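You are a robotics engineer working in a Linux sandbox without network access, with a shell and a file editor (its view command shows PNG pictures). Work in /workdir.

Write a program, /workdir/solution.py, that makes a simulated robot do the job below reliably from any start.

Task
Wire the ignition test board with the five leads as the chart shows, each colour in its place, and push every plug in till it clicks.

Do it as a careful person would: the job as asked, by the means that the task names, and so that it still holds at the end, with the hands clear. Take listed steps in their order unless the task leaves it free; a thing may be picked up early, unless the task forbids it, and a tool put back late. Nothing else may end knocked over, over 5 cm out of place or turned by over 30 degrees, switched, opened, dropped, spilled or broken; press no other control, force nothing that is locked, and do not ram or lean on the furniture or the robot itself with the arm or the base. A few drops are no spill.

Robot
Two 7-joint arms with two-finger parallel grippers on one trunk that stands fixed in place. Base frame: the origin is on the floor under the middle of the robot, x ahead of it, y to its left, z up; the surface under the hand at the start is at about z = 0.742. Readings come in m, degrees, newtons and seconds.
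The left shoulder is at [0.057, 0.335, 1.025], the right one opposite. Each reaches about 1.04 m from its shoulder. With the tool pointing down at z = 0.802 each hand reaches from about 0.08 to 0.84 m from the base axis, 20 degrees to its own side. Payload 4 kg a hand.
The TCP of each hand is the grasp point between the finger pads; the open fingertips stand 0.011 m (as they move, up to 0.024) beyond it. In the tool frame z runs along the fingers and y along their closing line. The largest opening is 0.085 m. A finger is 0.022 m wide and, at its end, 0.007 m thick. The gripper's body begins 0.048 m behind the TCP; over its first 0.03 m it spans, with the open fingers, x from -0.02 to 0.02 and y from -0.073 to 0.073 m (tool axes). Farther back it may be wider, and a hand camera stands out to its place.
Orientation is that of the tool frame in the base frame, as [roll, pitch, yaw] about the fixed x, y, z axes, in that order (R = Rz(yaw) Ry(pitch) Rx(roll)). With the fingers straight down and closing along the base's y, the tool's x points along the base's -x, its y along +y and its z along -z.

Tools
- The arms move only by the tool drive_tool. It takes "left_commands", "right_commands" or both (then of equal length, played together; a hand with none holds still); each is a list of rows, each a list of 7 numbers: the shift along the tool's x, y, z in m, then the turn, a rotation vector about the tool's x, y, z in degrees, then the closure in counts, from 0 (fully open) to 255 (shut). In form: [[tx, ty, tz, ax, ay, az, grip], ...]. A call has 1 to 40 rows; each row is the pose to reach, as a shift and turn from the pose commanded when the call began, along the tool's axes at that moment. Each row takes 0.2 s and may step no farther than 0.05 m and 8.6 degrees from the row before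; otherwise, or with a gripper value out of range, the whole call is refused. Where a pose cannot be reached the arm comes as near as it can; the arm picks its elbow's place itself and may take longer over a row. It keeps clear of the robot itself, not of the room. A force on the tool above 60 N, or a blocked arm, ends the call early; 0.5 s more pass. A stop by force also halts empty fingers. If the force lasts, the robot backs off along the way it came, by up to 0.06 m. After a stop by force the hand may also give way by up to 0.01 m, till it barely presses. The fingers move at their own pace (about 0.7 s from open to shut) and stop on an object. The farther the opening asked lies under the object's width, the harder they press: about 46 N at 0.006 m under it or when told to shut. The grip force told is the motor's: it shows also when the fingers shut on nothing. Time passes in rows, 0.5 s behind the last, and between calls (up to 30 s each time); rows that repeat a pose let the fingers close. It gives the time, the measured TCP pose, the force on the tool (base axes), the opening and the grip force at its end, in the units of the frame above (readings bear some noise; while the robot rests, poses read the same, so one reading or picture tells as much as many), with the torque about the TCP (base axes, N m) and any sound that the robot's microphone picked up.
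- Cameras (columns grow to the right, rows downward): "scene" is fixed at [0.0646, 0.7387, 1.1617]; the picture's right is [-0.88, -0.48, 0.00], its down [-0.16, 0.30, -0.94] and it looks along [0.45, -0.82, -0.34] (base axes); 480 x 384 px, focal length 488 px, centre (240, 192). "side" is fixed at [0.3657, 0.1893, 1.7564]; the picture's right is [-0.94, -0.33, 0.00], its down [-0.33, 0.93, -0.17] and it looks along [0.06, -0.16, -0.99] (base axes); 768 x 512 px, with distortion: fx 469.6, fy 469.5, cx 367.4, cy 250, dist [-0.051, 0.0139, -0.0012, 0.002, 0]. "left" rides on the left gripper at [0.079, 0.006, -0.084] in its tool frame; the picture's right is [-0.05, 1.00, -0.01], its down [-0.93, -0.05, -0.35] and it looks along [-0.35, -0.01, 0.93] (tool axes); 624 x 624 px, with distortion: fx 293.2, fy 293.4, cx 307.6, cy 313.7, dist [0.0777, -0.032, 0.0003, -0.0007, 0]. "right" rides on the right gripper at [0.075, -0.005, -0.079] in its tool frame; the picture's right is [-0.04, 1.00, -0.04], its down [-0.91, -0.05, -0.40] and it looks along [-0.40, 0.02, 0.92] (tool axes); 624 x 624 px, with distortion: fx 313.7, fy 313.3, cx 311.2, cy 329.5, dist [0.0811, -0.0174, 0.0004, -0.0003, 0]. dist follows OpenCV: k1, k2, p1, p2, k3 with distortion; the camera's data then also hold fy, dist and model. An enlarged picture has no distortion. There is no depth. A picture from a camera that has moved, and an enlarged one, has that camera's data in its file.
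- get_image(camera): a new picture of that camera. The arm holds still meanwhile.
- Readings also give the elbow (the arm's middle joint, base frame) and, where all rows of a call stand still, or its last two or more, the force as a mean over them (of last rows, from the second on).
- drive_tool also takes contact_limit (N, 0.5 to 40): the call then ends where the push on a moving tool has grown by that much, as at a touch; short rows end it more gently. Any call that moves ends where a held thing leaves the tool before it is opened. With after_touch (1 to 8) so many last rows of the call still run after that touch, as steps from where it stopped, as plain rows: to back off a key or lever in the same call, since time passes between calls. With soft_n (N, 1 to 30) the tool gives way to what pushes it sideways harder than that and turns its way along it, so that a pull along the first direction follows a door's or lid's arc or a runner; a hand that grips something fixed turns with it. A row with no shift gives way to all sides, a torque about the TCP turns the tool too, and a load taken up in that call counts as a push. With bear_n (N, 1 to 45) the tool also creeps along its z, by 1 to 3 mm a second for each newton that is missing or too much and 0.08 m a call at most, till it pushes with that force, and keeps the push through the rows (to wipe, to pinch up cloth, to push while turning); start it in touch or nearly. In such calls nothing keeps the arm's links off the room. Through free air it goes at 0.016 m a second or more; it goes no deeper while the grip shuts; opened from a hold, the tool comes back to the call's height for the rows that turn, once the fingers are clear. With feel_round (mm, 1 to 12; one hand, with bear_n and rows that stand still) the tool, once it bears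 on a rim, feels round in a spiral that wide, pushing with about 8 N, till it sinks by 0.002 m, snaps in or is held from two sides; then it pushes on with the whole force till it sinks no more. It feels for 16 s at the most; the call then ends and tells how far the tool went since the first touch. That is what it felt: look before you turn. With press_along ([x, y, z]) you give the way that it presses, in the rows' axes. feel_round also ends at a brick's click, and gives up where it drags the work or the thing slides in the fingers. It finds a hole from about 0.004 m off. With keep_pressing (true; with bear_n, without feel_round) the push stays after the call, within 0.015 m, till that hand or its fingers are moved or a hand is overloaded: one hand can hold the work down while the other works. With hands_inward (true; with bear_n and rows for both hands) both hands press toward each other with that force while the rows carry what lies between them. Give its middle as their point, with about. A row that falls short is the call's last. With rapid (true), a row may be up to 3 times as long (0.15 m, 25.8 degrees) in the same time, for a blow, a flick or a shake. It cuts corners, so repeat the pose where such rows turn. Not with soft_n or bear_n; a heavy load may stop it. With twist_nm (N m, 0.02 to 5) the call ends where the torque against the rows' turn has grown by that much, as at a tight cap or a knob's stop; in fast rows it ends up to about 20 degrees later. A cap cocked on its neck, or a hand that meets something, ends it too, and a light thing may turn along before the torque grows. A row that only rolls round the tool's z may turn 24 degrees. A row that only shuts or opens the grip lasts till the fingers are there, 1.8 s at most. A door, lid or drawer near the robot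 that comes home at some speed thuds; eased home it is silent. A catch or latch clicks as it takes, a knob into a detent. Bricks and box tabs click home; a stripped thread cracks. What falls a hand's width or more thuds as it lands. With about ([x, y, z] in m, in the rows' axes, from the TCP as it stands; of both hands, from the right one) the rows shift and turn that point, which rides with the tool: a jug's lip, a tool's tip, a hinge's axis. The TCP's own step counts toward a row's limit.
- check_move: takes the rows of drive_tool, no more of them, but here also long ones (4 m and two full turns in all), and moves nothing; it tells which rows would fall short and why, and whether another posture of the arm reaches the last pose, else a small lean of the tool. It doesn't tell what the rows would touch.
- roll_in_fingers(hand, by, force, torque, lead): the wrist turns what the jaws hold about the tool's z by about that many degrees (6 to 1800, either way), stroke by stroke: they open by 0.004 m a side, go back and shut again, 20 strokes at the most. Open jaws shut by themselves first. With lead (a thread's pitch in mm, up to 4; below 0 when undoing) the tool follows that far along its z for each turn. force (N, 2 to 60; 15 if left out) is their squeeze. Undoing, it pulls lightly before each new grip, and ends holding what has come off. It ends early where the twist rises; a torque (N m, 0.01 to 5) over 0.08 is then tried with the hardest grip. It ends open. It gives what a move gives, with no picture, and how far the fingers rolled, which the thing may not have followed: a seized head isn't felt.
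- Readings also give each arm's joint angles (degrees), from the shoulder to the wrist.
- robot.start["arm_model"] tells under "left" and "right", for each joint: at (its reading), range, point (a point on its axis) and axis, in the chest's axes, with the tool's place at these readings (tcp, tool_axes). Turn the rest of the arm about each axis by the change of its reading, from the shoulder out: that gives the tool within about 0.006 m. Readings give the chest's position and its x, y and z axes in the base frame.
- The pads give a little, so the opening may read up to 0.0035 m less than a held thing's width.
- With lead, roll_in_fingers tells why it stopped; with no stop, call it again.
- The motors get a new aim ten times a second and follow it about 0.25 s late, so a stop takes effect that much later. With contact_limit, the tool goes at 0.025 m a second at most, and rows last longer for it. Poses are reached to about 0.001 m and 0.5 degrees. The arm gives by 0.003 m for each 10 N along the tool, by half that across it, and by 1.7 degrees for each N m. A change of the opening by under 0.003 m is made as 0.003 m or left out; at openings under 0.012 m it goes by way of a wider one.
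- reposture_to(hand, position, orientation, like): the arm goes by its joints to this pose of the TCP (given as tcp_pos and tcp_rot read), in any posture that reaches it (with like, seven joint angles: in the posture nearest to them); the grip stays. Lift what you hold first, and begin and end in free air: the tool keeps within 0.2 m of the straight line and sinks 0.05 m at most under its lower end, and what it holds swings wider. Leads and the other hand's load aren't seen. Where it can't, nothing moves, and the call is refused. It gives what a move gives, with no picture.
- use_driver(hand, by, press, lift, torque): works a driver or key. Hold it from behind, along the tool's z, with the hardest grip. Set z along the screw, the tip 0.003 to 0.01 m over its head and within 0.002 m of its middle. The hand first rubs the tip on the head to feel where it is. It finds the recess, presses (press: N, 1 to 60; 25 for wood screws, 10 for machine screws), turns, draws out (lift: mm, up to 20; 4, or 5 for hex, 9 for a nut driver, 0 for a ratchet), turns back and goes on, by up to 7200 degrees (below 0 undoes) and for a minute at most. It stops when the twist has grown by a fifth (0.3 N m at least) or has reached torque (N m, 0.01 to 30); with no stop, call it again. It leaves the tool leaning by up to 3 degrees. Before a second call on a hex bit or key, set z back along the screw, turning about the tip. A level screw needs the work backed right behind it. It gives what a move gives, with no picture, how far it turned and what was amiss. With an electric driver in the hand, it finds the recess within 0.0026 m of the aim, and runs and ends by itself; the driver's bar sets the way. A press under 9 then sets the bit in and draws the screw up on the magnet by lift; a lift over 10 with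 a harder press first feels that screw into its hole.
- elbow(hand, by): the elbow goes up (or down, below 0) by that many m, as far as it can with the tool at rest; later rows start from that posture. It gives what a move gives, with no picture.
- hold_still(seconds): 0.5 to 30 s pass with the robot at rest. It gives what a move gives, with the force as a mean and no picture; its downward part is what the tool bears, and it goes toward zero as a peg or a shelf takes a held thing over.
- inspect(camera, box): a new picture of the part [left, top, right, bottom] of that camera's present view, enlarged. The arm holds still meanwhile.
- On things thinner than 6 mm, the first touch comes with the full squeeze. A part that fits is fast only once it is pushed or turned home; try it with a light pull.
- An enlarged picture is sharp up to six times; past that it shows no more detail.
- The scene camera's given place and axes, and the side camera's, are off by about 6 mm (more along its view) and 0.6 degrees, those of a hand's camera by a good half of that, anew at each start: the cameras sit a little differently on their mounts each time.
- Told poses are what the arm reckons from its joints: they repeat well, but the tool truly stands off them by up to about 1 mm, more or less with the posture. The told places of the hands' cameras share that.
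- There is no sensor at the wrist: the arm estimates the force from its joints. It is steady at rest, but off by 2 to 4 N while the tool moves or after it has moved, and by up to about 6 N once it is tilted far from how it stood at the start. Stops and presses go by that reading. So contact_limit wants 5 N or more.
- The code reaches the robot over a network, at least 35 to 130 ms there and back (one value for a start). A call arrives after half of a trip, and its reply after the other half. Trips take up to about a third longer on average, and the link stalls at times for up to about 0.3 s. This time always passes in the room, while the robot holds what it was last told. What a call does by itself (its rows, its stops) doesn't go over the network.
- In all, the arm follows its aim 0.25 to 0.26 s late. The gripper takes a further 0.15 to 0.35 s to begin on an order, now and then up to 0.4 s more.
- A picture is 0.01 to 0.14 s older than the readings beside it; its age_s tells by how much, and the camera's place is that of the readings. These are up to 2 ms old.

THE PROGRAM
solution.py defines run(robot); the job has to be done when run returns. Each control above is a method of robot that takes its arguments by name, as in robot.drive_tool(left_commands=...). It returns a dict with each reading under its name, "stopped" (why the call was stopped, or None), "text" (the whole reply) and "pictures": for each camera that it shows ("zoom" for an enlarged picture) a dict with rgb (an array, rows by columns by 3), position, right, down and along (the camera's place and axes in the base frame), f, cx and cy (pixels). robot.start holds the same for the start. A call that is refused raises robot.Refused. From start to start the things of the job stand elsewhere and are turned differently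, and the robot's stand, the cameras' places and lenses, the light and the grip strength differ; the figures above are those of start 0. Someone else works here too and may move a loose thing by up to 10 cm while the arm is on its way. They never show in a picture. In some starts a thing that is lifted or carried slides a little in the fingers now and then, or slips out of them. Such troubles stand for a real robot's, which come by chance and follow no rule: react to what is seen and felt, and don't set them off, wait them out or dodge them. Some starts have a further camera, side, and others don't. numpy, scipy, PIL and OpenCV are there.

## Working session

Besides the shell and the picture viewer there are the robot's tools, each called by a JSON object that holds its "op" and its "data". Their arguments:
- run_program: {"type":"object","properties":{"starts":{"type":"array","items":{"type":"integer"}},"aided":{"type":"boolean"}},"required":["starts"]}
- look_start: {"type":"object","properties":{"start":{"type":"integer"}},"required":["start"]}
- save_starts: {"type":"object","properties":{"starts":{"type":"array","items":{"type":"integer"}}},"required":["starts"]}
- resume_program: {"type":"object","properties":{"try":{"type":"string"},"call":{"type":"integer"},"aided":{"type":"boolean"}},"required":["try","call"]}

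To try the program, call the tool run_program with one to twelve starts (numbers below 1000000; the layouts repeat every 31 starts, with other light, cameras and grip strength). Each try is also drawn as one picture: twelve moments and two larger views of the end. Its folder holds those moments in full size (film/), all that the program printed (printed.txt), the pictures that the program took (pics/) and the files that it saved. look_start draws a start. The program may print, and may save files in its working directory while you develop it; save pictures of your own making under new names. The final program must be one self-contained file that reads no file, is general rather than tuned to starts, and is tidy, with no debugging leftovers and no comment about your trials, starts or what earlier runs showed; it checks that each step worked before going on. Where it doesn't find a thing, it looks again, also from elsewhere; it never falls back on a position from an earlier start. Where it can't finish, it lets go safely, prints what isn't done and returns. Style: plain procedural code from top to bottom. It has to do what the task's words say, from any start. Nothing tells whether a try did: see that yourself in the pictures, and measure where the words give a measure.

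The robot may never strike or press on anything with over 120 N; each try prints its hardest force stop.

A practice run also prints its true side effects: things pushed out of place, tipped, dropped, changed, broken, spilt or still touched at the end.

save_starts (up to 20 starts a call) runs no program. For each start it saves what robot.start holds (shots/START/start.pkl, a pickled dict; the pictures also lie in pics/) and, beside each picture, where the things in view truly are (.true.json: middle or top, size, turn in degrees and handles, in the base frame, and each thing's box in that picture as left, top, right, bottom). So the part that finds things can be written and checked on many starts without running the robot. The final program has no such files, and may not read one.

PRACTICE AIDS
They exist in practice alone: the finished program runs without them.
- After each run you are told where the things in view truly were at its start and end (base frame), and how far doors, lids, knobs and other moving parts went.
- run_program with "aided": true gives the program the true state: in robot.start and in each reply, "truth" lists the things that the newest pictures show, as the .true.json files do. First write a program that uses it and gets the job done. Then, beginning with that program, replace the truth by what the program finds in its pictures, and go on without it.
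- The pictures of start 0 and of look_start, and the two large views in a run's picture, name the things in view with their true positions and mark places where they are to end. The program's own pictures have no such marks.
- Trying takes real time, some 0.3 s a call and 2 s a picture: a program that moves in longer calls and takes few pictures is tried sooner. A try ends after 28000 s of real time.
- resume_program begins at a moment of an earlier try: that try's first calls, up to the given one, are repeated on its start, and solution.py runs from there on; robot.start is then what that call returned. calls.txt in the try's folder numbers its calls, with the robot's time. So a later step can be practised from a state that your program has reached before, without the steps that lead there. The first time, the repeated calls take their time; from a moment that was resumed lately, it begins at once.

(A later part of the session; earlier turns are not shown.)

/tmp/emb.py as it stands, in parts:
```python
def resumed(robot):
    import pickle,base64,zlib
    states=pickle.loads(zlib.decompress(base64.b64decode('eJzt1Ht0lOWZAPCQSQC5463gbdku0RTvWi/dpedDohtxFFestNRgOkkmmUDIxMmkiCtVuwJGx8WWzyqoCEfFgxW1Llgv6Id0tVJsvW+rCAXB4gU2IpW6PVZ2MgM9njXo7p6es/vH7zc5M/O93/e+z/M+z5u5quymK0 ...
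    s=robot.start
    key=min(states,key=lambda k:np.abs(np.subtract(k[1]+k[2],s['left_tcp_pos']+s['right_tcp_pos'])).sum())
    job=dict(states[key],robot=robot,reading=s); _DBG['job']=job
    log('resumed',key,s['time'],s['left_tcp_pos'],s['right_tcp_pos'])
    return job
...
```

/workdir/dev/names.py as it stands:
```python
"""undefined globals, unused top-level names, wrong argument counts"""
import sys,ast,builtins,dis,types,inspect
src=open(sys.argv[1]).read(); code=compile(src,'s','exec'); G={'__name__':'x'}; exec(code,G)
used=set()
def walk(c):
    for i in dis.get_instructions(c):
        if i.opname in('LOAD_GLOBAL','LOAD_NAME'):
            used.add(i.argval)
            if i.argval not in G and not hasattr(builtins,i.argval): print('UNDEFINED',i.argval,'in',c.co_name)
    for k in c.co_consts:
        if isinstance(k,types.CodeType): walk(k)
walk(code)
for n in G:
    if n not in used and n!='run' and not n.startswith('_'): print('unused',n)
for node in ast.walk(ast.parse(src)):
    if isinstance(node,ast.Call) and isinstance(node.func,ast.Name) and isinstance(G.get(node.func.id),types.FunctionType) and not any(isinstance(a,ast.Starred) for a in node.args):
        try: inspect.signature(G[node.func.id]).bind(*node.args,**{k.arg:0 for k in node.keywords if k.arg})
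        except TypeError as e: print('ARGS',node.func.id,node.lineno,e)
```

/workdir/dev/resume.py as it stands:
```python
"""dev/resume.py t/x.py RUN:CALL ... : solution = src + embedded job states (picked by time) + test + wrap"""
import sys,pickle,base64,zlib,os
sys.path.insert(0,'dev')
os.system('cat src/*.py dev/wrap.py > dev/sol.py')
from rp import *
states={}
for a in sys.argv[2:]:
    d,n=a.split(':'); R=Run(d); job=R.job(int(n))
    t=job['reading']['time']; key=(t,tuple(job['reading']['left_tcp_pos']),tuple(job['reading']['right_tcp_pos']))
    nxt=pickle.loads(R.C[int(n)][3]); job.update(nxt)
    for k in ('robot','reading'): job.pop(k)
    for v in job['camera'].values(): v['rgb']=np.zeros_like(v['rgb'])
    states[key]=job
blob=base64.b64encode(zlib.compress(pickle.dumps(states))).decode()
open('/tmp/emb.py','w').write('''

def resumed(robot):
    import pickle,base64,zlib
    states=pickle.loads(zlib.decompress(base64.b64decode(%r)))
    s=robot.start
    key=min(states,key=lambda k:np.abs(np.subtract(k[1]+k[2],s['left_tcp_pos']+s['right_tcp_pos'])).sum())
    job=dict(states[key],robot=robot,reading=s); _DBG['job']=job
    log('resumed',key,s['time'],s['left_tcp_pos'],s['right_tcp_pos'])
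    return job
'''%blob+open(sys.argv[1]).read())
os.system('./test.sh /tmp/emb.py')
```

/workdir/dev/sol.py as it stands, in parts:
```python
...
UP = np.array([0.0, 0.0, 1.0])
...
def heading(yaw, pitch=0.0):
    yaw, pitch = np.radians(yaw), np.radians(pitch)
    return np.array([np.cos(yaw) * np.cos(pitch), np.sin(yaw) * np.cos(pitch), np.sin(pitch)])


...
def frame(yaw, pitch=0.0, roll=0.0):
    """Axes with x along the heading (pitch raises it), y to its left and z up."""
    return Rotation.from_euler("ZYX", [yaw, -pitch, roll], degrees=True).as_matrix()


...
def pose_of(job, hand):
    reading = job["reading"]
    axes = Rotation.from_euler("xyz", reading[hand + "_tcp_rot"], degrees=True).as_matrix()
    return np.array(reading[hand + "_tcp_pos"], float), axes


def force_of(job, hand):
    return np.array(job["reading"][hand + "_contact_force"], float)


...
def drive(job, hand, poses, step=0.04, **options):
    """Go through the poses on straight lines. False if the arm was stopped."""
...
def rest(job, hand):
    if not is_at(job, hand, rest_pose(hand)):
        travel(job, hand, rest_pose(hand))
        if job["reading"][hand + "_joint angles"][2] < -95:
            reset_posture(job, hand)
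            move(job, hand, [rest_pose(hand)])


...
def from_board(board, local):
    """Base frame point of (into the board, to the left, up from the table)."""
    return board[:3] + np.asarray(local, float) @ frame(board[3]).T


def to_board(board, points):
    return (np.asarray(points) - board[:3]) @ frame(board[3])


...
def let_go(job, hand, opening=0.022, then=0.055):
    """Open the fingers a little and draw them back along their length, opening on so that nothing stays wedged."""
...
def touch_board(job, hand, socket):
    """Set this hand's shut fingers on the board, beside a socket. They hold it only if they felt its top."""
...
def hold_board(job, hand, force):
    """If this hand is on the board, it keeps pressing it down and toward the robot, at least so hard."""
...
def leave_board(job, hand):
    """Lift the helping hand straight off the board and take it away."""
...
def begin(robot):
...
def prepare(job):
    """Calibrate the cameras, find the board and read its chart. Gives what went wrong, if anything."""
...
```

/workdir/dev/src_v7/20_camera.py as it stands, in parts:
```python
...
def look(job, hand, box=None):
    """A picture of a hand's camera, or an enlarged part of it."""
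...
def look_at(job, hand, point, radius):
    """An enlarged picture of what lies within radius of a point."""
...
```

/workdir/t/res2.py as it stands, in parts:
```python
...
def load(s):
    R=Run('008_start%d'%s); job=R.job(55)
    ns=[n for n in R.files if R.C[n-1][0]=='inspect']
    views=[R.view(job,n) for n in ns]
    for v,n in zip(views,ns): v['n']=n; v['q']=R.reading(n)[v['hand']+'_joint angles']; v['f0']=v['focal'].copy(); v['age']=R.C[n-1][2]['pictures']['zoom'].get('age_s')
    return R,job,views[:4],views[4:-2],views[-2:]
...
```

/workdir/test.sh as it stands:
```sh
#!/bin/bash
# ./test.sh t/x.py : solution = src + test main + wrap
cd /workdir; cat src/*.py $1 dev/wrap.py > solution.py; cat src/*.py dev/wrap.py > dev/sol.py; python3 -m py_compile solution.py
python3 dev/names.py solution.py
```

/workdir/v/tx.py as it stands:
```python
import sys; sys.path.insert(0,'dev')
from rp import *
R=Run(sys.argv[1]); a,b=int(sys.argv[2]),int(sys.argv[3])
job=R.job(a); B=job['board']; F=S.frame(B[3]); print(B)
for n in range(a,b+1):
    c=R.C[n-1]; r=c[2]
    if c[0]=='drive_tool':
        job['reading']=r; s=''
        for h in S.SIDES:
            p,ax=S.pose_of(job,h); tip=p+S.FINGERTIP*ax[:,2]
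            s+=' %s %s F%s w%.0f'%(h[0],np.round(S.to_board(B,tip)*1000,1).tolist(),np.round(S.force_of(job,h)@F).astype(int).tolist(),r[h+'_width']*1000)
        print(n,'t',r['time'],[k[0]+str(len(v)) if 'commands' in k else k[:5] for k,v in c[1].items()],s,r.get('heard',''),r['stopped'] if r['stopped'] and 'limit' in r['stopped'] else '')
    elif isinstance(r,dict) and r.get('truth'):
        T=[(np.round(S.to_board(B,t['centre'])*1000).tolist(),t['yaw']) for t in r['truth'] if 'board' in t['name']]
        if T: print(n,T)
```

```bash
cd /workdir && cat > t/x.py <<'E'
def run(robot):
    job = resumed(robot)
    B = job['board']
    p = from_board(B, [0.07, -0.06, 0.09])
    ims = []
    for cam, size in (('scene', 0.16), ('left', 0.12)):
        v = look_at(job, cam, p, size) if cam in job['camera'] else None
        if v is None:
            job['camera'][cam] = look(job, cam); v = look_at(job, cam, p, size)
        ims.append(cv2.resize(v['rgb'], (600, 600)))
    cv2.imwrite('both.png', np.hstack(ims)[:, :, ::-1])
E
sed -n 1,75p src/20_camera.py
```

```text
# ---------------------------------------------------------------- pictures

def place_camera(view, correction):
    """Set the view's pose from the told one and the correction of the camera's mount."""
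    position, axes = view["told"]
    view["position"] = position + correction[:3] @ axes
    view["axes"] = Rotation.from_rotvec(correction[3:6]).as_matrix() @ axes


def look(job, hand, box=None):
    """A picture of a hand's camera, or an enlarged part of it."""
    if box is None:
        picture = job["robot"].get_image(camera=hand)["pictures"][hand]
    else:
        picture = job["robot"].inspect(camera=hand, box=[int(v) for v in box])["pictures"]["zoom"]
    return as_view(job, hand, picture)


def as_view(job, hand, picture):
    left, _, right = np.linalg.svd(np.array([picture["right"], picture["down"], picture["along"]]))
    view = {"hand": hand, "rgb": np.asarray(picture["rgb"]),
            "told": (np.array(picture["position"], float), left @ right),
            "focal": np.array([picture["f"], picture.get("fy", picture["f"])]),
            "centre": np.array([picture["cx"], picture["cy"]]) - 0.5,
            "dist": np.array(picture.get("dist", np.zeros(5)), float)}
    place_camera(view, job["correction"][hand])
    view["tool"] = pose_of(job, hand)
    view["opening"] = job["reading"][hand + "_width"]
    return view


def project(view, points):
    local = (np.asarray(points) - view["position"]) @ view["axes"].T
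    depth = np.maximum(local[..., 2], 1e-4)
    x, y = local[..., 0] / depth, local[..., 1] / depth
    k1, k2, p1, p2 = view["dist"][:4]
    r2 = np.minimum(x * x + y * y, 2.5)
    grow = 1 + k1 * r2 + k2 * r2 * r2
    bent = np.stack([x * grow + 2 * p1 * x * y + p2 * (r2 + 2 * x * x),
                     y * grow + 2 * p2 * x * y + p1 * (r2 + 2 * y * y)], -1)
    return bent * view["focal"] + view["centre"]


def on_plane(view, pixels, point, normal):
    """Where the pixels' rays meet a plane."""
    flat = (np.reshape(pixels, (-1, 1, 2)) - view["centre"]) / view["focal"]
    if len(flat):
        flat = cv2.undistortPoints(flat, np.eye(3), view["dist"])
    rays = np.c_[flat.reshape(-1, 2), np.ones(len(flat))] @ view["axes"]
    return view["position"] + rays * ((point - view["position"]) @ normal / (rays @ normal))[:, None]


def pixels_per_metre(view, point):
    return view["focal"][0] / max((point - view["position"]) @ view["axes"][2], 0.02)


def look_at(job, hand, point, radius):
    """An enlarged picture of what lies within radius of a point."""
    view = dict(job["camera"][hand])
    tcp, axes = pose_of(job, hand)
    view["told"] = tcp + axes @ view["mount"][0], view["mount"][1] @ axes.T
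    place_camera(view, job["correction"][hand])
    size = min(view["rgb"].shape[:2])
    half = int(np.clip(radius * pixels_per_metre(view, point), size / 12, size / 2))
    middle = np.clip(project(view, point), half, size - half).astype(int)
    return look(job, hand, [*(middle - half), *(middle + half)])


def pick_pixels(image, pixels, outside):
    """The image's values at the nearest pixels."""
    x, y = np.moveaxis(np.rint(np.clip(pixels, -5, 5000)).astype(int), -1, 0)
    inside = (x >= 0) & (y >= 0) & (x < image.shape[1]) & (y < image.shape[0])
    return np.where(inside, image[y * inside, x * inside], outside)
```

View /workdir/runs/040_start63/pics/000_side.png

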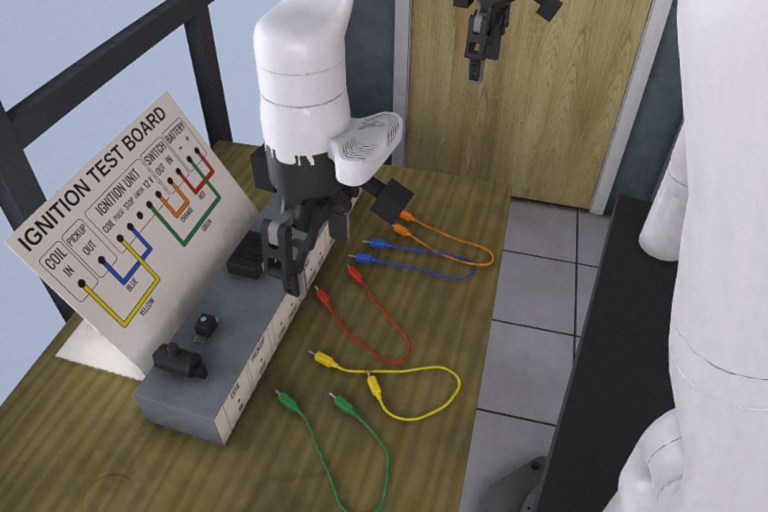

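```bash
cd /workdir && cat > t/x.py <<'E'
def run(robot):
    job = begin(robot)
    prepare(job)
    def where():
        r = robot.get_image(camera='scene')
        return next(((np.array(t['centre']), t['yaw']) for t in r['truth'] if 'board' in t['name']), None)
    first = last = where()
    B0 = job['board'].copy(); local = to_board(B0, first[0])
    hand = 'left'; events = []
    for block in range(14):
        touch_board(job, hand, 7)
        if not job['hold']:
            print('no hold', block); break
        point, axes = pose_of(job, hand)
        for k in range(5):
            job['hold'] = 1
            hold_board(job, hand, (15, 30)[k % 2])
            if job['knocked'] or np.linalg.norm(pose_of(job, hand)[0] - point) > 0.012: break
            drive(job, hand, [(point + 0.02 * UP, axes), (point + 0.004 * UP, axes), (point + 0.002 * UP, axes), (point - 0.001 * UP, axes)], 0.02)
            if job['knocked']: break
        job['knocked'] = False
        p = job['aim'][hand] = pose_of(job, hand)
        drive(job, hand, [(p[0] + 0.05 * UP, p[1])])
        now = where()
        if np.linalg.norm(now[0] - last[0]) > 0.02:
            events.append((block, k, np.round((now[0] - last[0]) @ frame(B0[3]) * 1000).tolist(), now[1] - last[1]))
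        last = now
        job['board'][3] = B0[3] + now[1] - first[1]
        job['board'][:2] = (now[0] - frame(job['board'][3]) @ local)[:2]
    print('events', events)
E
./test.sh t/x.py
```

```text
(no output)
```

{"op": "run_program", "data": {"starts": [32,63,62,70], "aided": true}}

```text
start 32: the program ran to its end; ended at 316 s after 238 calls; force stops 2, the hardest at 60 N; side effects: none; picture: runs/044_start32/film.png
truly, at the start (base frame, m): red lead middle [0.484, 0.102, 0.749]; red plug middle [0.596, 0.079, 0.753], turned -125.0 degrees; red plug middle [0.57, 0.006, 0.753], turned -125.0 degrees; orange lead middle [0.434, -0.141, 0.75]; orange plug middle [0.542, -0.142, 0.753], turned -108.0 degrees; orange plug middle [0.553, -0.183, 0.753], turned -101.0 degrees; green lead middle [0.415, 0.334, 0.749]; green plug middle [0.54, 0.286, 0.753], turned -107.0 degrees; green plug middle [0.47, 0.247, 0.753], turned -118.0 degrees; blue lead middle [0.455, -0.081, 0.75]; blue plug middle [0.573, -0.036, 0.753], turned -79.0 degrees; blue plug middle [0.565, -0.081, 0.753], turned -75.0 degrees; yellow lead middle [0.393, 0.181, 0.749]; yellow plug middle [0.455, 0.222, 0.753], turned -114.0 degrees; yellow plug middle [0.53, 0.198, 0.753], turned -96.0 degrees; ignition test board middle [0.69, 0.088, 0.832], turned -82.0 degrees
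truly, at the end (base frame, m): red lead middle [0.484, 0.102, 0.749]; red plug middle [0.596, 0.079, 0.753], turned -125.0 degrees; red plug middle [0.57, 0.006, 0.753], turned -125.0 degrees; orange lead middle [0.434, -0.141, 0.75]; orange plug middle [0.542, -0.142, 0.753], turned -108.0 degrees; orange plug middle [0.553, -0.183, 0.753], turned -101.0 degrees; green lead middle [0.415, 0.334, 0.749]; green plug middle [0.54, 0.286, 0.753], turned -107.0 degrees; green plug middle [0.47, 0.247, 0.753], turned -118.0 degrees; blue lead middle [0.455, -0.081, 0.75]; blue plug middle [0.573, -0.036, 0.753], turned -79.0 degrees; blue plug middle [0.565, -0.081, 0.753], turned -75.0 degrees; yellow lead middle [0.393, 0.181, 0.749]; yellow plug middle [0.455, 0.222, 0.753], turned -114.0 degrees; yellow plug middle [0.53, 0.198, 0.753], turned -96.0 degrees; ignition test board middle [0.69, 0.088, 0.832], turned -82.0 degrees
events []

start 63: the program ran to its end; ended at 266 s after 195 calls; force stops 7, the hardest at 230 N; side effects: none; picture: runs/044_start63/film.png
truly, at the start (base frame, m): red lead middle [0.484, 0.102, 0.749]; red plug middle [0.595, 0.079, 0.753], turned -126.0 degrees; red plug middle [0.57, 0.006, 0.753], turned -124.0 degrees; orange lead middle [0.434, -0.14, 0.75]; orange plug middle [0.543, -0.139, 0.753], turned -106.0 degrees; orange plug middle [0.553, -0.183, 0.753], turned -101.0 degrees; green lead middle [0.412, 0.333, 0.749]; green plug middle [0.542, 0.286, 0.753], turned -108.0 degrees; green plug middle [0.464, 0.256, 0.753], turned -108.0 degrees; blue lead middle [0.455, -0.08, 0.75]; blue plug middle [0.573, -0.036, 0.753], turned -79.0 degrees; blue plug middle [0.566, -0.083, 0.753],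 turned -78.0 degrees; yellow lead middle [0.388, 0.184, 0.749]; yellow plug middle [0.438, 0.205, 0.753], turned -135.0 degrees; yellow plug middle [0.53, 0.196, 0.753], turned -96.0 degrees; dowel sleeve middle [0.366, 0.472, 0.764], turned -53.0 degrees
truly, at the end (base frame, m): red lead middle [0.484, 0.102, 0.749]; red plug middle [0.595, 0.079, 0.753], turned -126.0 degrees; red plug middle [0.57, 0.006, 0.753], turned -124.0 degrees; orange lead middle [0.434, -0.14, 0.75]; orange plug middle [0.543, -0.139, 0.753], turned -106.0 degrees; orange plug middle [0.553, -0.183, 0.753], turned -101.0 degrees; green lead middle [0.412, 0.333, 0.749]; green plug middle [0.542, 0.286, 0.753], turned -108.0 degrees; green plug middle [0.464, 0.256, 0.753], turned -108.0 degrees; blue lead middle [0.455, -0.08, 0.75]; blue plug middle [0.573, -0.036, 0.753], turned -79.0 degrees; blue plug middle [0.566, -0.083, 0.753], turned -78.0 degrees; yellow lead middle [0.388, 0.184, 0.749]; yellow plug middle [0.438, 0.205, 0.753], turned -135.0 degrees; yellow plug middle [0.53, 0.196, 0.753], turned -96.0 degrees; ignition test board middle [0.74, 0.135, 0.832], turned -95.0 degrees
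events [(8, 1, [56.0, 40.0, 0.0], -13.0)]

start 62: the program ran to its end; ended at 310 s after 232 calls; force stops 0; side effects: none; picture: runs/044_start62/film.png
truly, at the start (base frame, m): red lead middle [0.447, 0.057, 0.745]; red plug middle [0.577, 0.095, 0.748], turned -71.0 degrees; red plug middle [0.535, 0.004, 0.748], turned -78.0 degrees; orange lead middle [0.367, -0.212, 0.745]; orange plug middle [0.504, -0.196, 0.748], turned -86.0 degrees; orange plug middle [0.45, -0.266, 0.748], turned -101.0 degrees; green lead middle [0.489, 0.264, 0.746]; green plug middle [0.596, 0.312, 0.748], turned -78.0 degrees; green plug middle [0.607, 0.261, 0.748], turned -78.0 degrees; blue lead middle [0.408, -0.111, 0.745]; blue plug middle [0.514, -0.046, 0.748], turned -62.0 degrees; blue plug middle [0.511, -0.086, 0.748], turned -66.0 degrees; yellow lead middle [0.459, 0.25, 0.749]; yellow plug middle [0.546, 0.188, 0.749], turned -162.0 degrees; yellow plug middle [0.511, 0.144, 0.748], turned -124.0 degrees; long head nut middle [0.57, 0.455, 0.766], turned -106.0 degrees
truly, at the end (base frame, m): red lead middle [0.447, 0.057, 0.745]; red plug middle [0.577, 0.095, 0.748], turned -71.0 degrees; red plug middle [0.535, 0.004, 0.748], turned -78.0 degrees; orange lead middle [0.367, -0.212, 0.745]; orange plug middle [0.504, -0.196, 0.748], turned -86.0 degrees; orange plug middle [0.45, -0.266, 0.748], turned -101.0 degrees; green lead middle [0.489, 0.264, 0.746]; green plug middle [0.596, 0.312, 0.748], turned -78.0 degrees; green plug middle [0.607, 0.261, 0.748], turned -78.0 degrees; blue lead middle [0.408, -0.111, 0.745]; blue plug middle [0.514, -0.046, 0.748], turned -62.0 degrees; blue plug middle [0.511, -0.086, 0.748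], turned -66.0 degrees; yellow lead middle [0.459, 0.25, 0.749]; yellow plug middle [0.546, 0.188, 0.749], turned -162.0 degrees; yellow plug middle [0.511, 0.144, 0.748], turned -124.0 degrees; ignition test board middle [0.664, -0.002, 0.823], turned -103.0 degrees
events []

start 70: the program ran to its end; ended at 326 s after 242 calls; force stops 0; side effects: none; picture: runs/044_start70/film.png
truly, at the start (base frame, m): red lead middle [0.337, -0.037, 0.752]; red plug middle [0.456, -0.072, 0.755], turned -132.0 degrees; red plug middle [0.403, -0.065, 0.755], turned -45.0 degrees; orange lead middle [0.353, -0.276, 0.752]; orange plug middle [0.456, -0.319, 0.755], turned -126.0 degrees; orange plug middle [0.452, -0.336, 0.755], turned -110.0 degrees; green lead middle [0.422, 0.215, 0.752]; green plug middle [0.528, 0.215, 0.755], turned -136.0 degrees; green plug middle [0.519, 0.13, 0.755], turned -126.0 degrees; blue lead middle [0.338, -0.139, 0.752]; blue plug middle [0.428, -0.118, 0.755], turned -97.0 degrees; blue plug middle [0.467, -0.153, 0.755], turned -103.0 degrees; yellow lead middle [0.385, 0.102, 0.752]; yellow plug middle [0.474, 0.061, 0.755], turned -156.0 degrees; yellow plug middle [0.465, 0.001, 0.755], turned -127.0 degrees; ignition test board middle [0.617, -0.048, 0.826], turned -97.0 degrees
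truly, at the end (base frame, m): red lead middle [0.337, -0.037, 0.752]; red plug middle [0.456, -0.072, 0.755], turned -132.0 degrees; red plug middle [0.403, -0.065, 0.755], turned -45.0 degrees; orange lead middle [0.353, -0.276, 0.752]; orange plug middle [0.456, -0.319, 0.755], turned -126.0 degrees; orange plug middle [0.452, -0.336, 0.755], turned -110.0 degrees; green lead middle [0.422, 0.215, 0.752]; green plug middle [0.528, 0.215, 0.755], turned -136.0 degrees; green plug middle [0.519, 0.13, 0.755], turned -126.0 degrees; blue lead middle [0.338, -0.139, 0.752]; blue plug middle [0.428, -0.118, 0.755], turned -97.0 degrees; blue plug middle [0.467, -0.153, 0.755], turned -103.0 degrees; yellow lead middle [0.385, 0.102, 0.752]; yellow plug middle [0.474, 0.061, 0.755], turned -156.0 degrees; yellow plug middle [0.465, 0.001, 0.755], turned -127.0 degrees; ignition test board middle [0.617, -0.048, 0.826], turned -97.0 degrees
events []
```

```bash
cd /workdir && grep -E "passed|thud" runs/044_start63/log.txt runs/044_start32/log.txt | cut -c1-140; python3 v/tx.py 044_start63 58 195 | cut -c1-130 | awk '{ $0=gensub(/ r \[.*w85/,"","g"); print}' | grep -B3 -A2 -E "stopp|thud" | head -70
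```

```text
runs/044_start63/log.txt:[60] stop stopped in row 5 (left hand): the force on the tool passed its limit at 60 N (the readings are from after
runs/044_start63/log.txt:[106] stop stopped in row 5 (left hand): the force on the tool passed its limit at 60 N (the readings are from afte
runs/044_start63/log.txt:[126] stop stopped in row 5 (left hand): the force on the tool passed its limit at 60 N (the readings are from afte
runs/044_start63/log.txt:[148] stop stopped in row 3 (left hand): the force on the tool passed its limit at 230 N (the readings are from aft
runs/044_start63/log.txt:[156] stop stopped in row 5 (left hand): the force on the tool passed its limit at 60 N (the readings are from afte
runs/044_start63/log.txt:[163] stop stopped in row 5 (left hand): the force on the tool passed its limit at 60 N (the readings are from afte
runs/044_start63/log.txt:[170] stop stopped in row 5 (left hand): the force on the tool passed its limit at 60 N (the readings are from afte
runs/044_start32/log.txt:[106] stop stopped in row 5 (left hand): the force on the tool passed its limit at 60 N (the readings are from afte
runs/044_start32/log.txt:[142] stop stopped in row 5 (left hand): the force on the tool passed its limit at 60 N (the readings are from afte
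[0.6282 0.0524 0.748  7.3319 1.0671]
58 t 95.6 ['l13', 'conta']  l [103.0, -49.9, 73.5] F[0, 1, 0] w0 r [-143.5, -42.4, 50.1] F[0, 1, 0] w15  
59 t 96.8 ['l3', 'bear_', 'keep_', 'press']  l [102.5, -49.8, 73.6] F[9, 0, 10] w0 r [-143.6, -42.5, 50.1] F[0, 1, 0] w15  
60 t 98.2 ['l5']  l [95.6, -50.7, 73.7] F[3, 1, 0] w0 r [-143.5, -42.5, 50.1] F[0, 2, 0] w15  stopped in row 5 (left hand): the fo
61 t 99.1 ['l2']  l [95.1, -50.8, 123.4] F[0, 1, -1] w0 r [-143.5, -42.4, 50.0] F[0, 2, 0] w15  
62 [([66.0, 27.0, 84.0], -82.0)]
--
103 t 149.9 ['l1']  l [103.3, -49.7, 104.3] F[1, 1, -1] w0 r [-143.5, -42.4, 50.0] F[1, 2, 0] w15  
104 t 153.2 ['l13', 'conta']  l [103.5, -49.7, 73.7] F[0, 1, 0] w0 r [-143.5, -42.4, 50.0] F[1, 1, 0] w15  
105 t 154.4 ['l3', 'bear_', 'keep_', 'press']  l [99.4, -50.1, 73.5] F[2, 2, 11] w0 r [-143.7, -42.3, 50.1] F[1, 1, 0] w15  
106 t 155.7 ['l5']  l [96.2, -50.3, 73.5] F[2, 1, 0] w0 r [-143.5, -42.3, 50.0] F[1, 1, 1] w15  stopped in row 5 (left hand): the 
107 t 156.7 ['l2']  l [95.4, -50.2, 123.9] F[1, 2, -1] w0 r [-143.5, -42.4, 50.0] F[1, 1, 1] w15  
108 [([66.0, 27.0, 84.0], -82.0)]
--
123 t 174.9 ['l1']  l [103.7, -50.0, 104.9] F[2, 1, -1] w0 r [-143.5, -42.3, 50.0] F[1, 1, 1] w15  
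124 t 178.1 ['l13', 'conta']  l [104.0, -50.2, 73.9] F[0, 1, 1] w0 r [-143.5, -42.4, 50.0] F[1, 1, 1] w15  
125 t 179.3 ['l3', 'bear_', 'keep_', 'press']  l [100.3, -50.4, 73.7] F[4, 2, 9] w0 r [-143.7, -42.4, 50.1] F[1, 1, 1] w15  
126 t 180.6 ['l5']  l [97.2, -50.1, 73.6] F[2, 2, 1] w0 r [-143.6, -42.3, 50.0] F[0, 1, 0] w15  stopped in row 5 (left hand): the 
127 t 181.6 ['l2']  l [97.1, -50.4, 124.3] F[1, 0, -1] w0 r [-143.5, -42.4, 49.9] F[0, 1, 0] w15  
128 [([66.0, 27.0, 84.0], -82.0)]
--
145 t 204.2 ['l3', 'bear_', 'keep_', 'press']  l [99.2, -50.5, 73.8] F[4, 1, 10] w0 r [-143.7, -42.3, 50.1] F[-2, 1, 1] w15  
146 t 205.7 ['l5']  l [97.4, -50.3, 73.8] F[1, 2, 12] w0 r [-143.7, -42.4, 50.1] F[-2, 0, 1] w15  
147 t 206.9 ['l3', 'bear_', 'keep_', 'press']  l [95.9, -50.6, 73.7] F[8, 0, 24] w0 r [-143.9, -42.4, 50.2] F[-2, 0, 1] w15  
148 t 207.8 ['l5']  l [187.3, -54.6, 135.6] F[1, -1, -5] w0 r [-143.9, -41.4, 50.3] F[-1, 0, 1] w15  stopped in row 3 (left hand):
149 t 208.9 ['l2']  l [188.2, -56.7, 204.6] F[1, 1, 0] w0 r [-143.6, -42.2, 50.1] F[-1, -1, 0] w15  
150 [([121.0, 68.0, 84.0], -95.0)]
--
153 t 213.1 ['l1']  l [151.7, -20.1, 105.8] F[1, 1, -2] w0 r [-143.6, -42.1, 50.1] F[0, -1, 0] w15  
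154 t 216.3 ['l13', 'conta']  l [152.0, -19.5, 75.0] F[1, 0, 0] w0 r [-143.6, -42.1, 50.1] F[-1, -1, 0] w15  
155 t 217.5 ['l3', 'bear_', 'keep_', 'press']  l [149.4, -19.8, 74.9] F[5, -2, 9] w0 r [-143.7, -42.2, 50.1] F[-1, -1, 0] w15  
156 t 218.8 ['l5']  l [144.7, -18.5, 74.9] F[1, 1, 1] w0 r [-143.6, -42.2, 50.1] F[0, -1, 0] w15  stopped in row 5 (left hand): th
157 t 219.8 ['l2']  l [144.5, -18.8, 124.7] F[1, 1, -2] w0 r [-143.6, -42.2, 50.1] F[-1, -1, 1] w15  
158 [([121.0, 68.0, 84.0], -95.0)]
--
160 t 221.6 ['l6']  l [152.5, -18.9, 105.3] F[2, 2, -1] w0 r [-143.6, -42.2, 50.1] F[-1, -1, 0] w15  
161 t 224.9 ['l13', 'conta']  l [153.0, -18.7, 75.1] F[2, 1, -1] w0 r [-143.6, -42.1, 50.1] F[-1, -1, 0] w15  
162 t 226.1 ['l3', 'bear_', 'keep_', 'press']  l [149.7, -19.1, 74.8] F[8, -1, 9] w0 r [-143.7, -42.2, 50.1] F[-1, -1, 0] w15  
163 t 227.5 ['l5']  l [144.8, -17.2, 74.9] F[2, 2, 0] w0 r [-143.6, -42.2, 50.1] F[-1, 0, 0] w15  stopped in row 5 (left hand): th
164 t 228.6 ['l2']  l [144.3, -18.1, 125.2] F[1, 1, -1] w0 r [-143.6, -42.1, 50.1] F[-1, 0, 0] w15  
165 [([121.0, 68.0, 84.0], -95.0)]
--
167 t 230.4 ['l6']  l [152.7, -19.5, 105.7] F[1, 2, -1] w0 r [-143.6, -42.1, 50.1] F[-1, 0, 0] w15  
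168 t 233.8 ['l13', 'conta']  l [152.4, -19.0, 74.9] F[1, 2, 0] w0 r [-143.6, -42.1, 50.1] F[-1, -1, 1] w15  
169 t 234.9 ['l3', 'bear_', 'keep_', 'press']  l [149.6, -19.4, 74.9] F[6, -1, 10] w0 r [-143.7, -42.2, 50.1] F[-1, -1, 1] w15  
170 t 236.3 ['l5']  l [144.4, -17.7, 75.0] F[2, 2, 0] w0 r [-143.6, -42.2, 50.1] F[-1, -1, 0] w15  stopped in row 5 (left hand): t
171 t 237.2 ['l2']  l [144.7, -18.1, 124.6] F[2, 1, -2] w0 r [-143.6, -42.2, 50.0] F[-1, -1, 0] w15  
172 [([121.0, 68.0, 84.0], -95.0)]
```

```bash
cd /workdir && cat > t/x.py <<'E'
def run(robot):
    job = resumed(robot)
    B = job['board']
    leave_board(job, 'left')
    point, axes = job['aim']['right']
    drive(job, 'right', [(point + 0.095 * heading(B[3]), axes)], 0.003)
    print(job['reading']['right_contact_force'], job['reading'].get('heard'))
    let_go(job, 'right')
    rest(job, 'right')
E
python3 dev/resume.py t/x.py 040_start63:364
```

```text
(no output)
```

{"op": "resume_program", "data": {"try": "040_start63", "call": 364, "aided": true}}

```text
start 63: the program ran to its end; ended at 690 s after 10 calls; force stops 0; side effects: none; picture: runs/045_start63/film.png
truly, at the start (base frame, m): red lead middle [0.484, 0.102, 0.749]; red plug middle [0.595, 0.079, 0.753], turned -126.0 degrees; red plug middle [0.57, 0.006, 0.753], turned -124.0 degrees; orange lead middle [0.434, -0.14, 0.75]; orange plug middle [0.543, -0.139, 0.753], turned -106.0 degrees; orange plug middle [0.553, -0.183, 0.753], turned -101.0 degrees; green lead middle [0.412, 0.333, 0.749]; green plug middle [0.542, 0.286, 0.753], turned -108.0 degrees; green plug middle [0.464, 0.256, 0.753], turned -108.0 degrees; blue lead middle [0.455, -0.08, 0.75]; blue plug middle [0.573, -0.036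, 0.753], turned -79.0 degrees; blue plug middle [0.566, -0.083, 0.753], turned -78.0 degrees; yellow lead middle [0.388, 0.184, 0.749]; yellow plug middle [0.438, 0.205, 0.753], turned -135.0 degrees; yellow plug middle [0.53, 0.196, 0.753], turned -96.0 degrees; dowel sleeve middle [0.366, 0.472, 0.764], turned -53.0 degrees
truly, at the end (base frame, m): red lead middle [0.514, -0.099, 0.755]; red plug middle [0.521, -0.213, 0.753], turned -179.0 degrees; red plug middle [0.636, -0.092, 0.779], turned -83.0 degrees; orange lead middle [0.555, -0.035, 0.765]; orange plug middle [0.578, -0.131, 0.753], turned -179.0 degrees; orange plug middle [0.568, -0.162, 0.753], turned -124.0 degrees; green lead middle [0.414, 0.335, 0.749]; green plug middle [0.542, 0.286, 0.753], turned -107.0 degrees; green plug middle [0.467, 0.253, 0.753], turned -112.0 degrees; blue lead middle [0.495, 0.18, 0.773]; blue plug middle [0.59, 0.253, 0.779], turned -7.0 degrees; yellow lead middle [0.491, 0.232, 0.771]; yellow plug middle [0.6, 0.179, 0.779], turned 135.0 degrees; yellow plug middle [0.58, 0.327, 0.779], turned -82.0 degrees; long head nut middle [0.454, 0.539, 0.77], turned -53.0 degrees; long head nut middle [0.425, 0.577, 0.77], turned -53.0 degrees
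[-3.7, -1.3, 3.6] snap
```

```bash
cd /workdir && cat runs/045_start63/log.txt | cut -c1-250; python3 - <<'E'
import pickle
st,C=pickle.load(open('/workdir/runs/045_start63/calls.pkl','rb'))
for c in C:
    r=c[2]
    if c[0]=='drive_tool': print(r['time'],r['right_tcp_pos'],r['right_contact_force'],r['right_width'],r['stopped'])
E
```

```text
[0] resumed (668.7, (0.7367, -0.0021, 0.8436), (0.6132, -0.0948, 0.8005)) 668.7000 [0.7366, -0.0022, 0.8439] [0.6133, -0.095, 0.8006]
[4] stop stopped in row 27 (right hand): the arm was blocked; the commanded pose is now the measured one
[4] heard snap
[10] cpu 0.0749
670.8 [0.6136, -0.095, 0.8006] [-3.3, 0.2, 0.6] 0.0128 None
674.4 [0.6138, -0.095, 0.8005] [-2.3, 0.5, 0.4] 0.0128 None
680.4 [0.6271, -0.0924, 0.7995] [-3.7, -1.3, 3.6] 0.0128 stopped in row 27 (right hand): the arm was blocked; the commanded pose is now the measured one
682.1 [0.6271, -0.0923, 0.7995] [0.1, -0.5, 0.6] 0.0227 None
683.3 [0.6281, -0.092, 0.8091] [-0.4, 0.2, 1.0] 0.0227 None
684.7 [0.6282, -0.0922, 0.8091] [-0.5, 0.1, 1.0] 0.0557 None
686.0 [0.6291, -0.0903, 0.8592] [0.4, 0.1, 0.3] 0.0557 None
689.5 [0.44, -0.4202, 1.0208] [0.3, 0.1, 0.1] 0.0557 None
```

```bash
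cd /workdir && cat > t/x.py <<'E'
def run(robot):
    job = resumed(robot)
    B = job['board']
    leave_board(job, 'left')
    p0 = pose_of(job, 'right')[0]
    for k in range(16):
        point, axes = job['aim']['right']
        ok = drive(job, 'right', [(point + 0.008 * heading(B[3]), axes)], 0.003)
        print(k, np.round((pose_of(job, 'right')[0] - p0) @ frame(B[3]) * 1000, 1), job['reading']['right_tcp_rot'], np.round(force_of(job, 'right') @ frame(B[3]), 1), job['reading'].get('heard'), job['reading']['stopped'])
    let_go(job, 'right')
    rest(job, 'right')
E
python3 dev/resume.py t/x.py 040_start63:364
```

```text
(no output)
```

{"op": "resume_program", "data": {"try": "040_start63", "call": 364, "aided": true}}

```text
start 63: the program ran to its end; ended at 704 s after 25 calls; force stops 0; side effects: none; picture: runs/046_start63/film.png
truly, at the start (base frame, m): red lead middle [0.484, 0.102, 0.749]; red plug middle [0.595, 0.079, 0.753], turned -126.0 degrees; red plug middle [0.57, 0.006, 0.753], turned -124.0 degrees; orange lead middle [0.434, -0.14, 0.75]; orange plug middle [0.543, -0.139, 0.753], turned -106.0 degrees; orange plug middle [0.553, -0.183, 0.753], turned -101.0 degrees; green lead middle [0.412, 0.333, 0.749]; green plug middle [0.542, 0.286, 0.753], turned -108.0 degrees; green plug middle [0.464, 0.256, 0.753], turned -108.0 degrees; blue lead middle [0.455, -0.08, 0.75]; blue plug middle [0.573, -0.036, 0.753], turned -79.0 degrees; blue plug middle [0.566, -0.083, 0.753], turned -78.0 degrees; yellow lead middle [0.388, 0.184, 0.749]; yellow plug middle [0.438, 0.205, 0.753], turned -135.0 degrees; yellow plug middle [0.53, 0.196, 0.753], turned -96.0 degrees; dowel sleeve middle [0.366, 0.472, 0.764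], turned -53.0 degrees
truly, at the end (base frame, m): red lead middle [0.523, -0.099, 0.755]; red plug middle [0.522, -0.213, 0.753], turned 177.0 degrees; red plug middle [0.645, -0.093, 0.779], turned -81.0 degrees; orange lead middle [0.555, -0.035, 0.765]; orange plug middle [0.578, -0.131, 0.753], turned -179.0 degrees; orange plug middle [0.568, -0.162, 0.753], turned -124.0 degrees; green lead middle [0.414, 0.335, 0.749]; green plug middle [0.542, 0.286, 0.753], turned -107.0 degrees; green plug middle [0.467, 0.253, 0.753], turned -112.0 degrees; blue lead middle [0.496, 0.177, 0.773]; blue plug middle [0.591, 0.25, 0.779], turned -9.0 degrees; yellow lead middle [0.492, 0.229, 0.771]; yellow plug middle [0.603, 0.177, 0.779], turned 134.0 degrees; yellow plug middle [0.58, 0.324, 0.779], turned -81.0 degrees; long head nut middle [0.454, 0.539, 0.77], turned -53.0 degrees; long head nut middle [0.425, 0.577, 0.77], turned -53.0 degrees
0 [5.  0.3 0. ] [-180.0, 8.1, -172.2] [-8.2 -0.6  1.8] None None
1 [8.2 0.1 0.1] [-179.9, 7.9, -172.3] [-16.   -1.6   4.8] snap None
2 [8.6 0.3 0.2] [-179.6, 6.9, -172.1] [-31.6  -5.4   9.8] None None
3 [ 9.5  0.6 -0.5] [-179.1, 5.7, -171.9] [-39.5  -2.    9.7] None None
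4 [10.2  0.6 -0.7] [-178.8, 4.3, -171.8] [-42.    0.6  12.5] None None
5 [10.9  0.7 -0.7] [-178.7, 3.1, -172.0] [-41.    2.7  11.9] None None
6 [11.7  0.7 -0.6] [-178.7, 1.8, -172.2] [-5.2 -0.6  3.5] None stopped in row 3 (right hand): the arm was blocked; the commanded pose is now the measured one
7 [11.9  0.7 -0.2] [-178.4, 1.0, -172.1] [-20.9  -3.7   7.7] None None
8 [12.6  1.  -0.6] [-178.2, -0.1, -172.1] [-34.5  -4.6  10.5] None None
9 [13.2  1.1 -0.8] [-177.8, -1.2, -171.9] [-38.7  -1.1  11.4] None None
10 [13.8  1.1 -0.9] [-177.3, -2.5, -171.7] [-41.    3.2  11.1] None None
11 [14.5  1.  -0.9] [-177.2, -3.8, -171.7] [-42.3   4.3  10.7] None None
12 [15.   1.2 -1.1] [-177.1, -5.3, -171.8] [-4.1  1.3  3.2] None stopped in row 3 (right hand): the arm was blocked; the commanded pose is now the measured one
13 [15.2  1.4 -0.8] [-176.8, -6.1, -172.0] [-22.  -2.   8.] None None
14 [15.9  1.6 -0.6] [-176.6, -7.1, -172.0] [-35.1  -4.3  10.9] None None
15 [16.3  1.6 -0.6] [-176.2, -8.4, -171.7] [-36.8   0.4   9.8] None None
```

```bash
cd /workdir && python3 - <<'E'
import pickle,glob,numpy as np
seen={}
for d in sorted(glob.glob('runs/03[2378]*')+glob.glob('runs/040*')):
    s=int(d.split('start')[1])
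    try: st,C=pickle.load(open(d+'/calls.pkl','rb'))
    except Exception: continue
    B=[];H=[]
    for r in [st]+[c[2] for c in C]:
        if isinstance(r,dict) and r.get('pictures'):
            for t in r.get('truth') or []:
                if 'board' in t['name']: B.append(t)
                if 'chart' in t['name']: H.append(t)
    y=np.radians(B[0]['yaw']+90); F=np.array([[np.cos(y),-np.sin(y),0],[np.sin(y),np.cos(y),0],[0,0,1]])
    mv=(np.array(B[-1]['centre'])-B[0]['centre'])@F*1000
    seen.setdefault(s%31,[]).append((d[5:],B[0]['centre'][:2],B[0]['yaw']+90,np.round((np.array(H[0]['centre'])-B[0]['centre'])@F*1000)[:2].tolist(),H[0]['yaw']+90,round(np.linalg.norm(mv)),round(1000*np.linalg.norm(np.subtract(H[-1]['centre'],H[0]['centre'])))))
print(H[0],B[0])
for k in sorted(seen):
    print(k,seen[k][0][1:5],[(x[0].replace('_start',':'),x[5],x[6]) for x in seen[k]])
E
ls runs/040_start5/film
```

```text
00_0s.png
01_49s.png
02_89s.png
03_184s.png
04_258s.png
05_375s.png
06_519s.png
07_736s.png
08_967s.png
09_1192s.png
10_1400s.png
11_1594s.pngTraceback (most recent call last):
  File "<stdin>", line 15, in <module>
IndexError: list index out of range
```

```bash
cd /workdir && python3 - <<'E'
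import pickle,glob,numpy as np
seen={}
for d in sorted(glob.glob('runs/03[2378]*')+glob.glob('runs/040*')):
    s=int(d.split('start')[1])
    try: st,C=pickle.load(open(d+'/calls.pkl','rb'))
    except Exception: continue
    B=[];H=[]
    for r in [st]+[c[2] for c in C]:
        if isinstance(r,dict) and r.get('pictures'):
            for t in r.get('truth') or []:
                if 'board' in t['name']: B.append(t)
                if 'chart' in t['name']: H.append(t)
    if not H: H=[B[0]]
    else: h=H[0]
    y=np.radians(B[0]['yaw']+90); F=np.array([[np.cos(y),-np.sin(y),0],[np.sin(y),np.cos(y),0],[0,0,1]])
    mv=(np.array(B[-1]['centre'])-B[0]['centre'])@F*1000
    seen.setdefault(s%31,[]).append((d[5:],B[0]['centre'][:2],B[0]['yaw']+90,np.round((np.array(H[0]['centre'])-B[0]['centre'])@F*1000)[:2].tolist(),H[0]['yaw']+90,round(np.linalg.norm(mv)),round(1000*np.linalg.norm(np.subtract(H[-1]['centre'],H[0]['centre'])))))
print(h,B[0])
for k in sorted(seen):
    print(k,seen[k][0][1:5],[(x[0].replace('_start',':'),x[5],x[6]) for x in seen[k]])
E
python3 -c "
from PIL import Image
a=Image.open('/workdir/runs/040_start5/film/03_184s.png');b=Image.open('/workdir/runs/040_start5/film/05_375s.png')
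c=Image.new('RGB',(a.width*2,a.height));c.paste(a,(0,0));c.paste(b,(a.width,0));c.save('/workdir/v/a.png');print(c.size)"
```

```text
{'name': 'wiring chart', 'centre': [0.83, 0.163, 0.86], 'size': [0.402, 0.185, 0.254], 'yaw': -84.0, 'tilt': 0, 'foot_top_z': [0.733, 0.987]} {'name': 'ignition test board', 'centre': [0.66, 0.047, 0.809], 'size': [0.567, 0.117, 0.155], 'yaw': -85.0, 'tilt': 0, 'foot_top_z': [0.732, 0.887]}
0 ([0.664, -0.002], -13.0, [0.0, 0.0], -13.0) [('032:0', 0, 0), ('038:62', 0, 0)]
1 ([0.69, 0.088], 8.0, [0.0, 0.0], 8.0) [('033:32', 109, 0), ('037:32', 88, 0), ('038:32', 88, 0), ('038:63', 81, 0), ('040:32', 58, 0), ('040:63', 66, 0)]
2 ([0.613, -0.134], -7.0, [0.0, 0.0], -7.0) [('033:33', 2, 0), ('037:33', 0, 0)]
3 ([0.667, -0.17], -4.0, [0.0, 0.0], -4.0) [('033:34', 0, 0), ('038:65', 0, 0)]
4 ([0.704, 0.042], 4.0, [0.0, 0.0], 4.0) [('032:4', 1, 0), ('037:35', 0, 0)]
5 ([0.679, 0.124], 10.0, [0.0, 0.0], 10.0) [('032:5', 57, 0), ('033:36', 144, 0), ('037:36', 54, 0), ('038:67', 3, 0), ('040:36', 0, 0), ('040:5', 139, 0)]
6 ([0.746, -0.031], 11.0, [0.0, 0.0], 11.0) [('032:6', 4, 0), ('033:37', 8, 0)]
7 ([0.66, 0.047], 5.0, [0.0, 0.0], 5.0) [('033:38', 2, 0), ('037:38', 76, 0), ('038:38', 7, 0), ('040:7', 0, 0)]
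8 ([0.617, -0.048], -7.0, [0.0, 0.0], -7.0) [('033:39', 0, 0), ('038:70', 0, 0)]
9 ([0.634, -0.23], -4.0, [0.0, 0.0], -4.0) [('032:9', 6, 0), ('033:40', 0, 0)]
10 ([0.661, 0.008], 8.0, [189.0, 130.0], 6.0) [('032:10', 93, 0), ('037:41', 44, 0), ('038:41', 105, 0), ('040:10', 0, 0)]
11 ([0.627, -0.032], -12.0, [0.0, 0.0], -12.0) [('032:11', 43, 0), ('037:42', 0, 0), ('040:11', 0, 0)]
12 ([0.639, -0.02], -8.0, [0.0, 0.0], -8.0) [('033:12', 0, 0), ('037:43', 0, 0), ('038:74', 2, 0)]
13 ([0.726, -0.027], -14.0, [0.0, 0.0], -14.0) [('032:13', 1, 0), ('033:44', 0, 0), ('038:75', 3, 0)]
14 ([0.747, 0.038], 1.0, [0.0, 0.0], 1.0) [('033:14', 89, 0), ('037:45', 98, 0), ('040:14', 0, 0)]
15 ([0.734, 0.0], 12.0, [0.0, 0.0], 12.0) [('033:15', 0, 0), ('037:15', 2, 0)]
(1280, 400)
```

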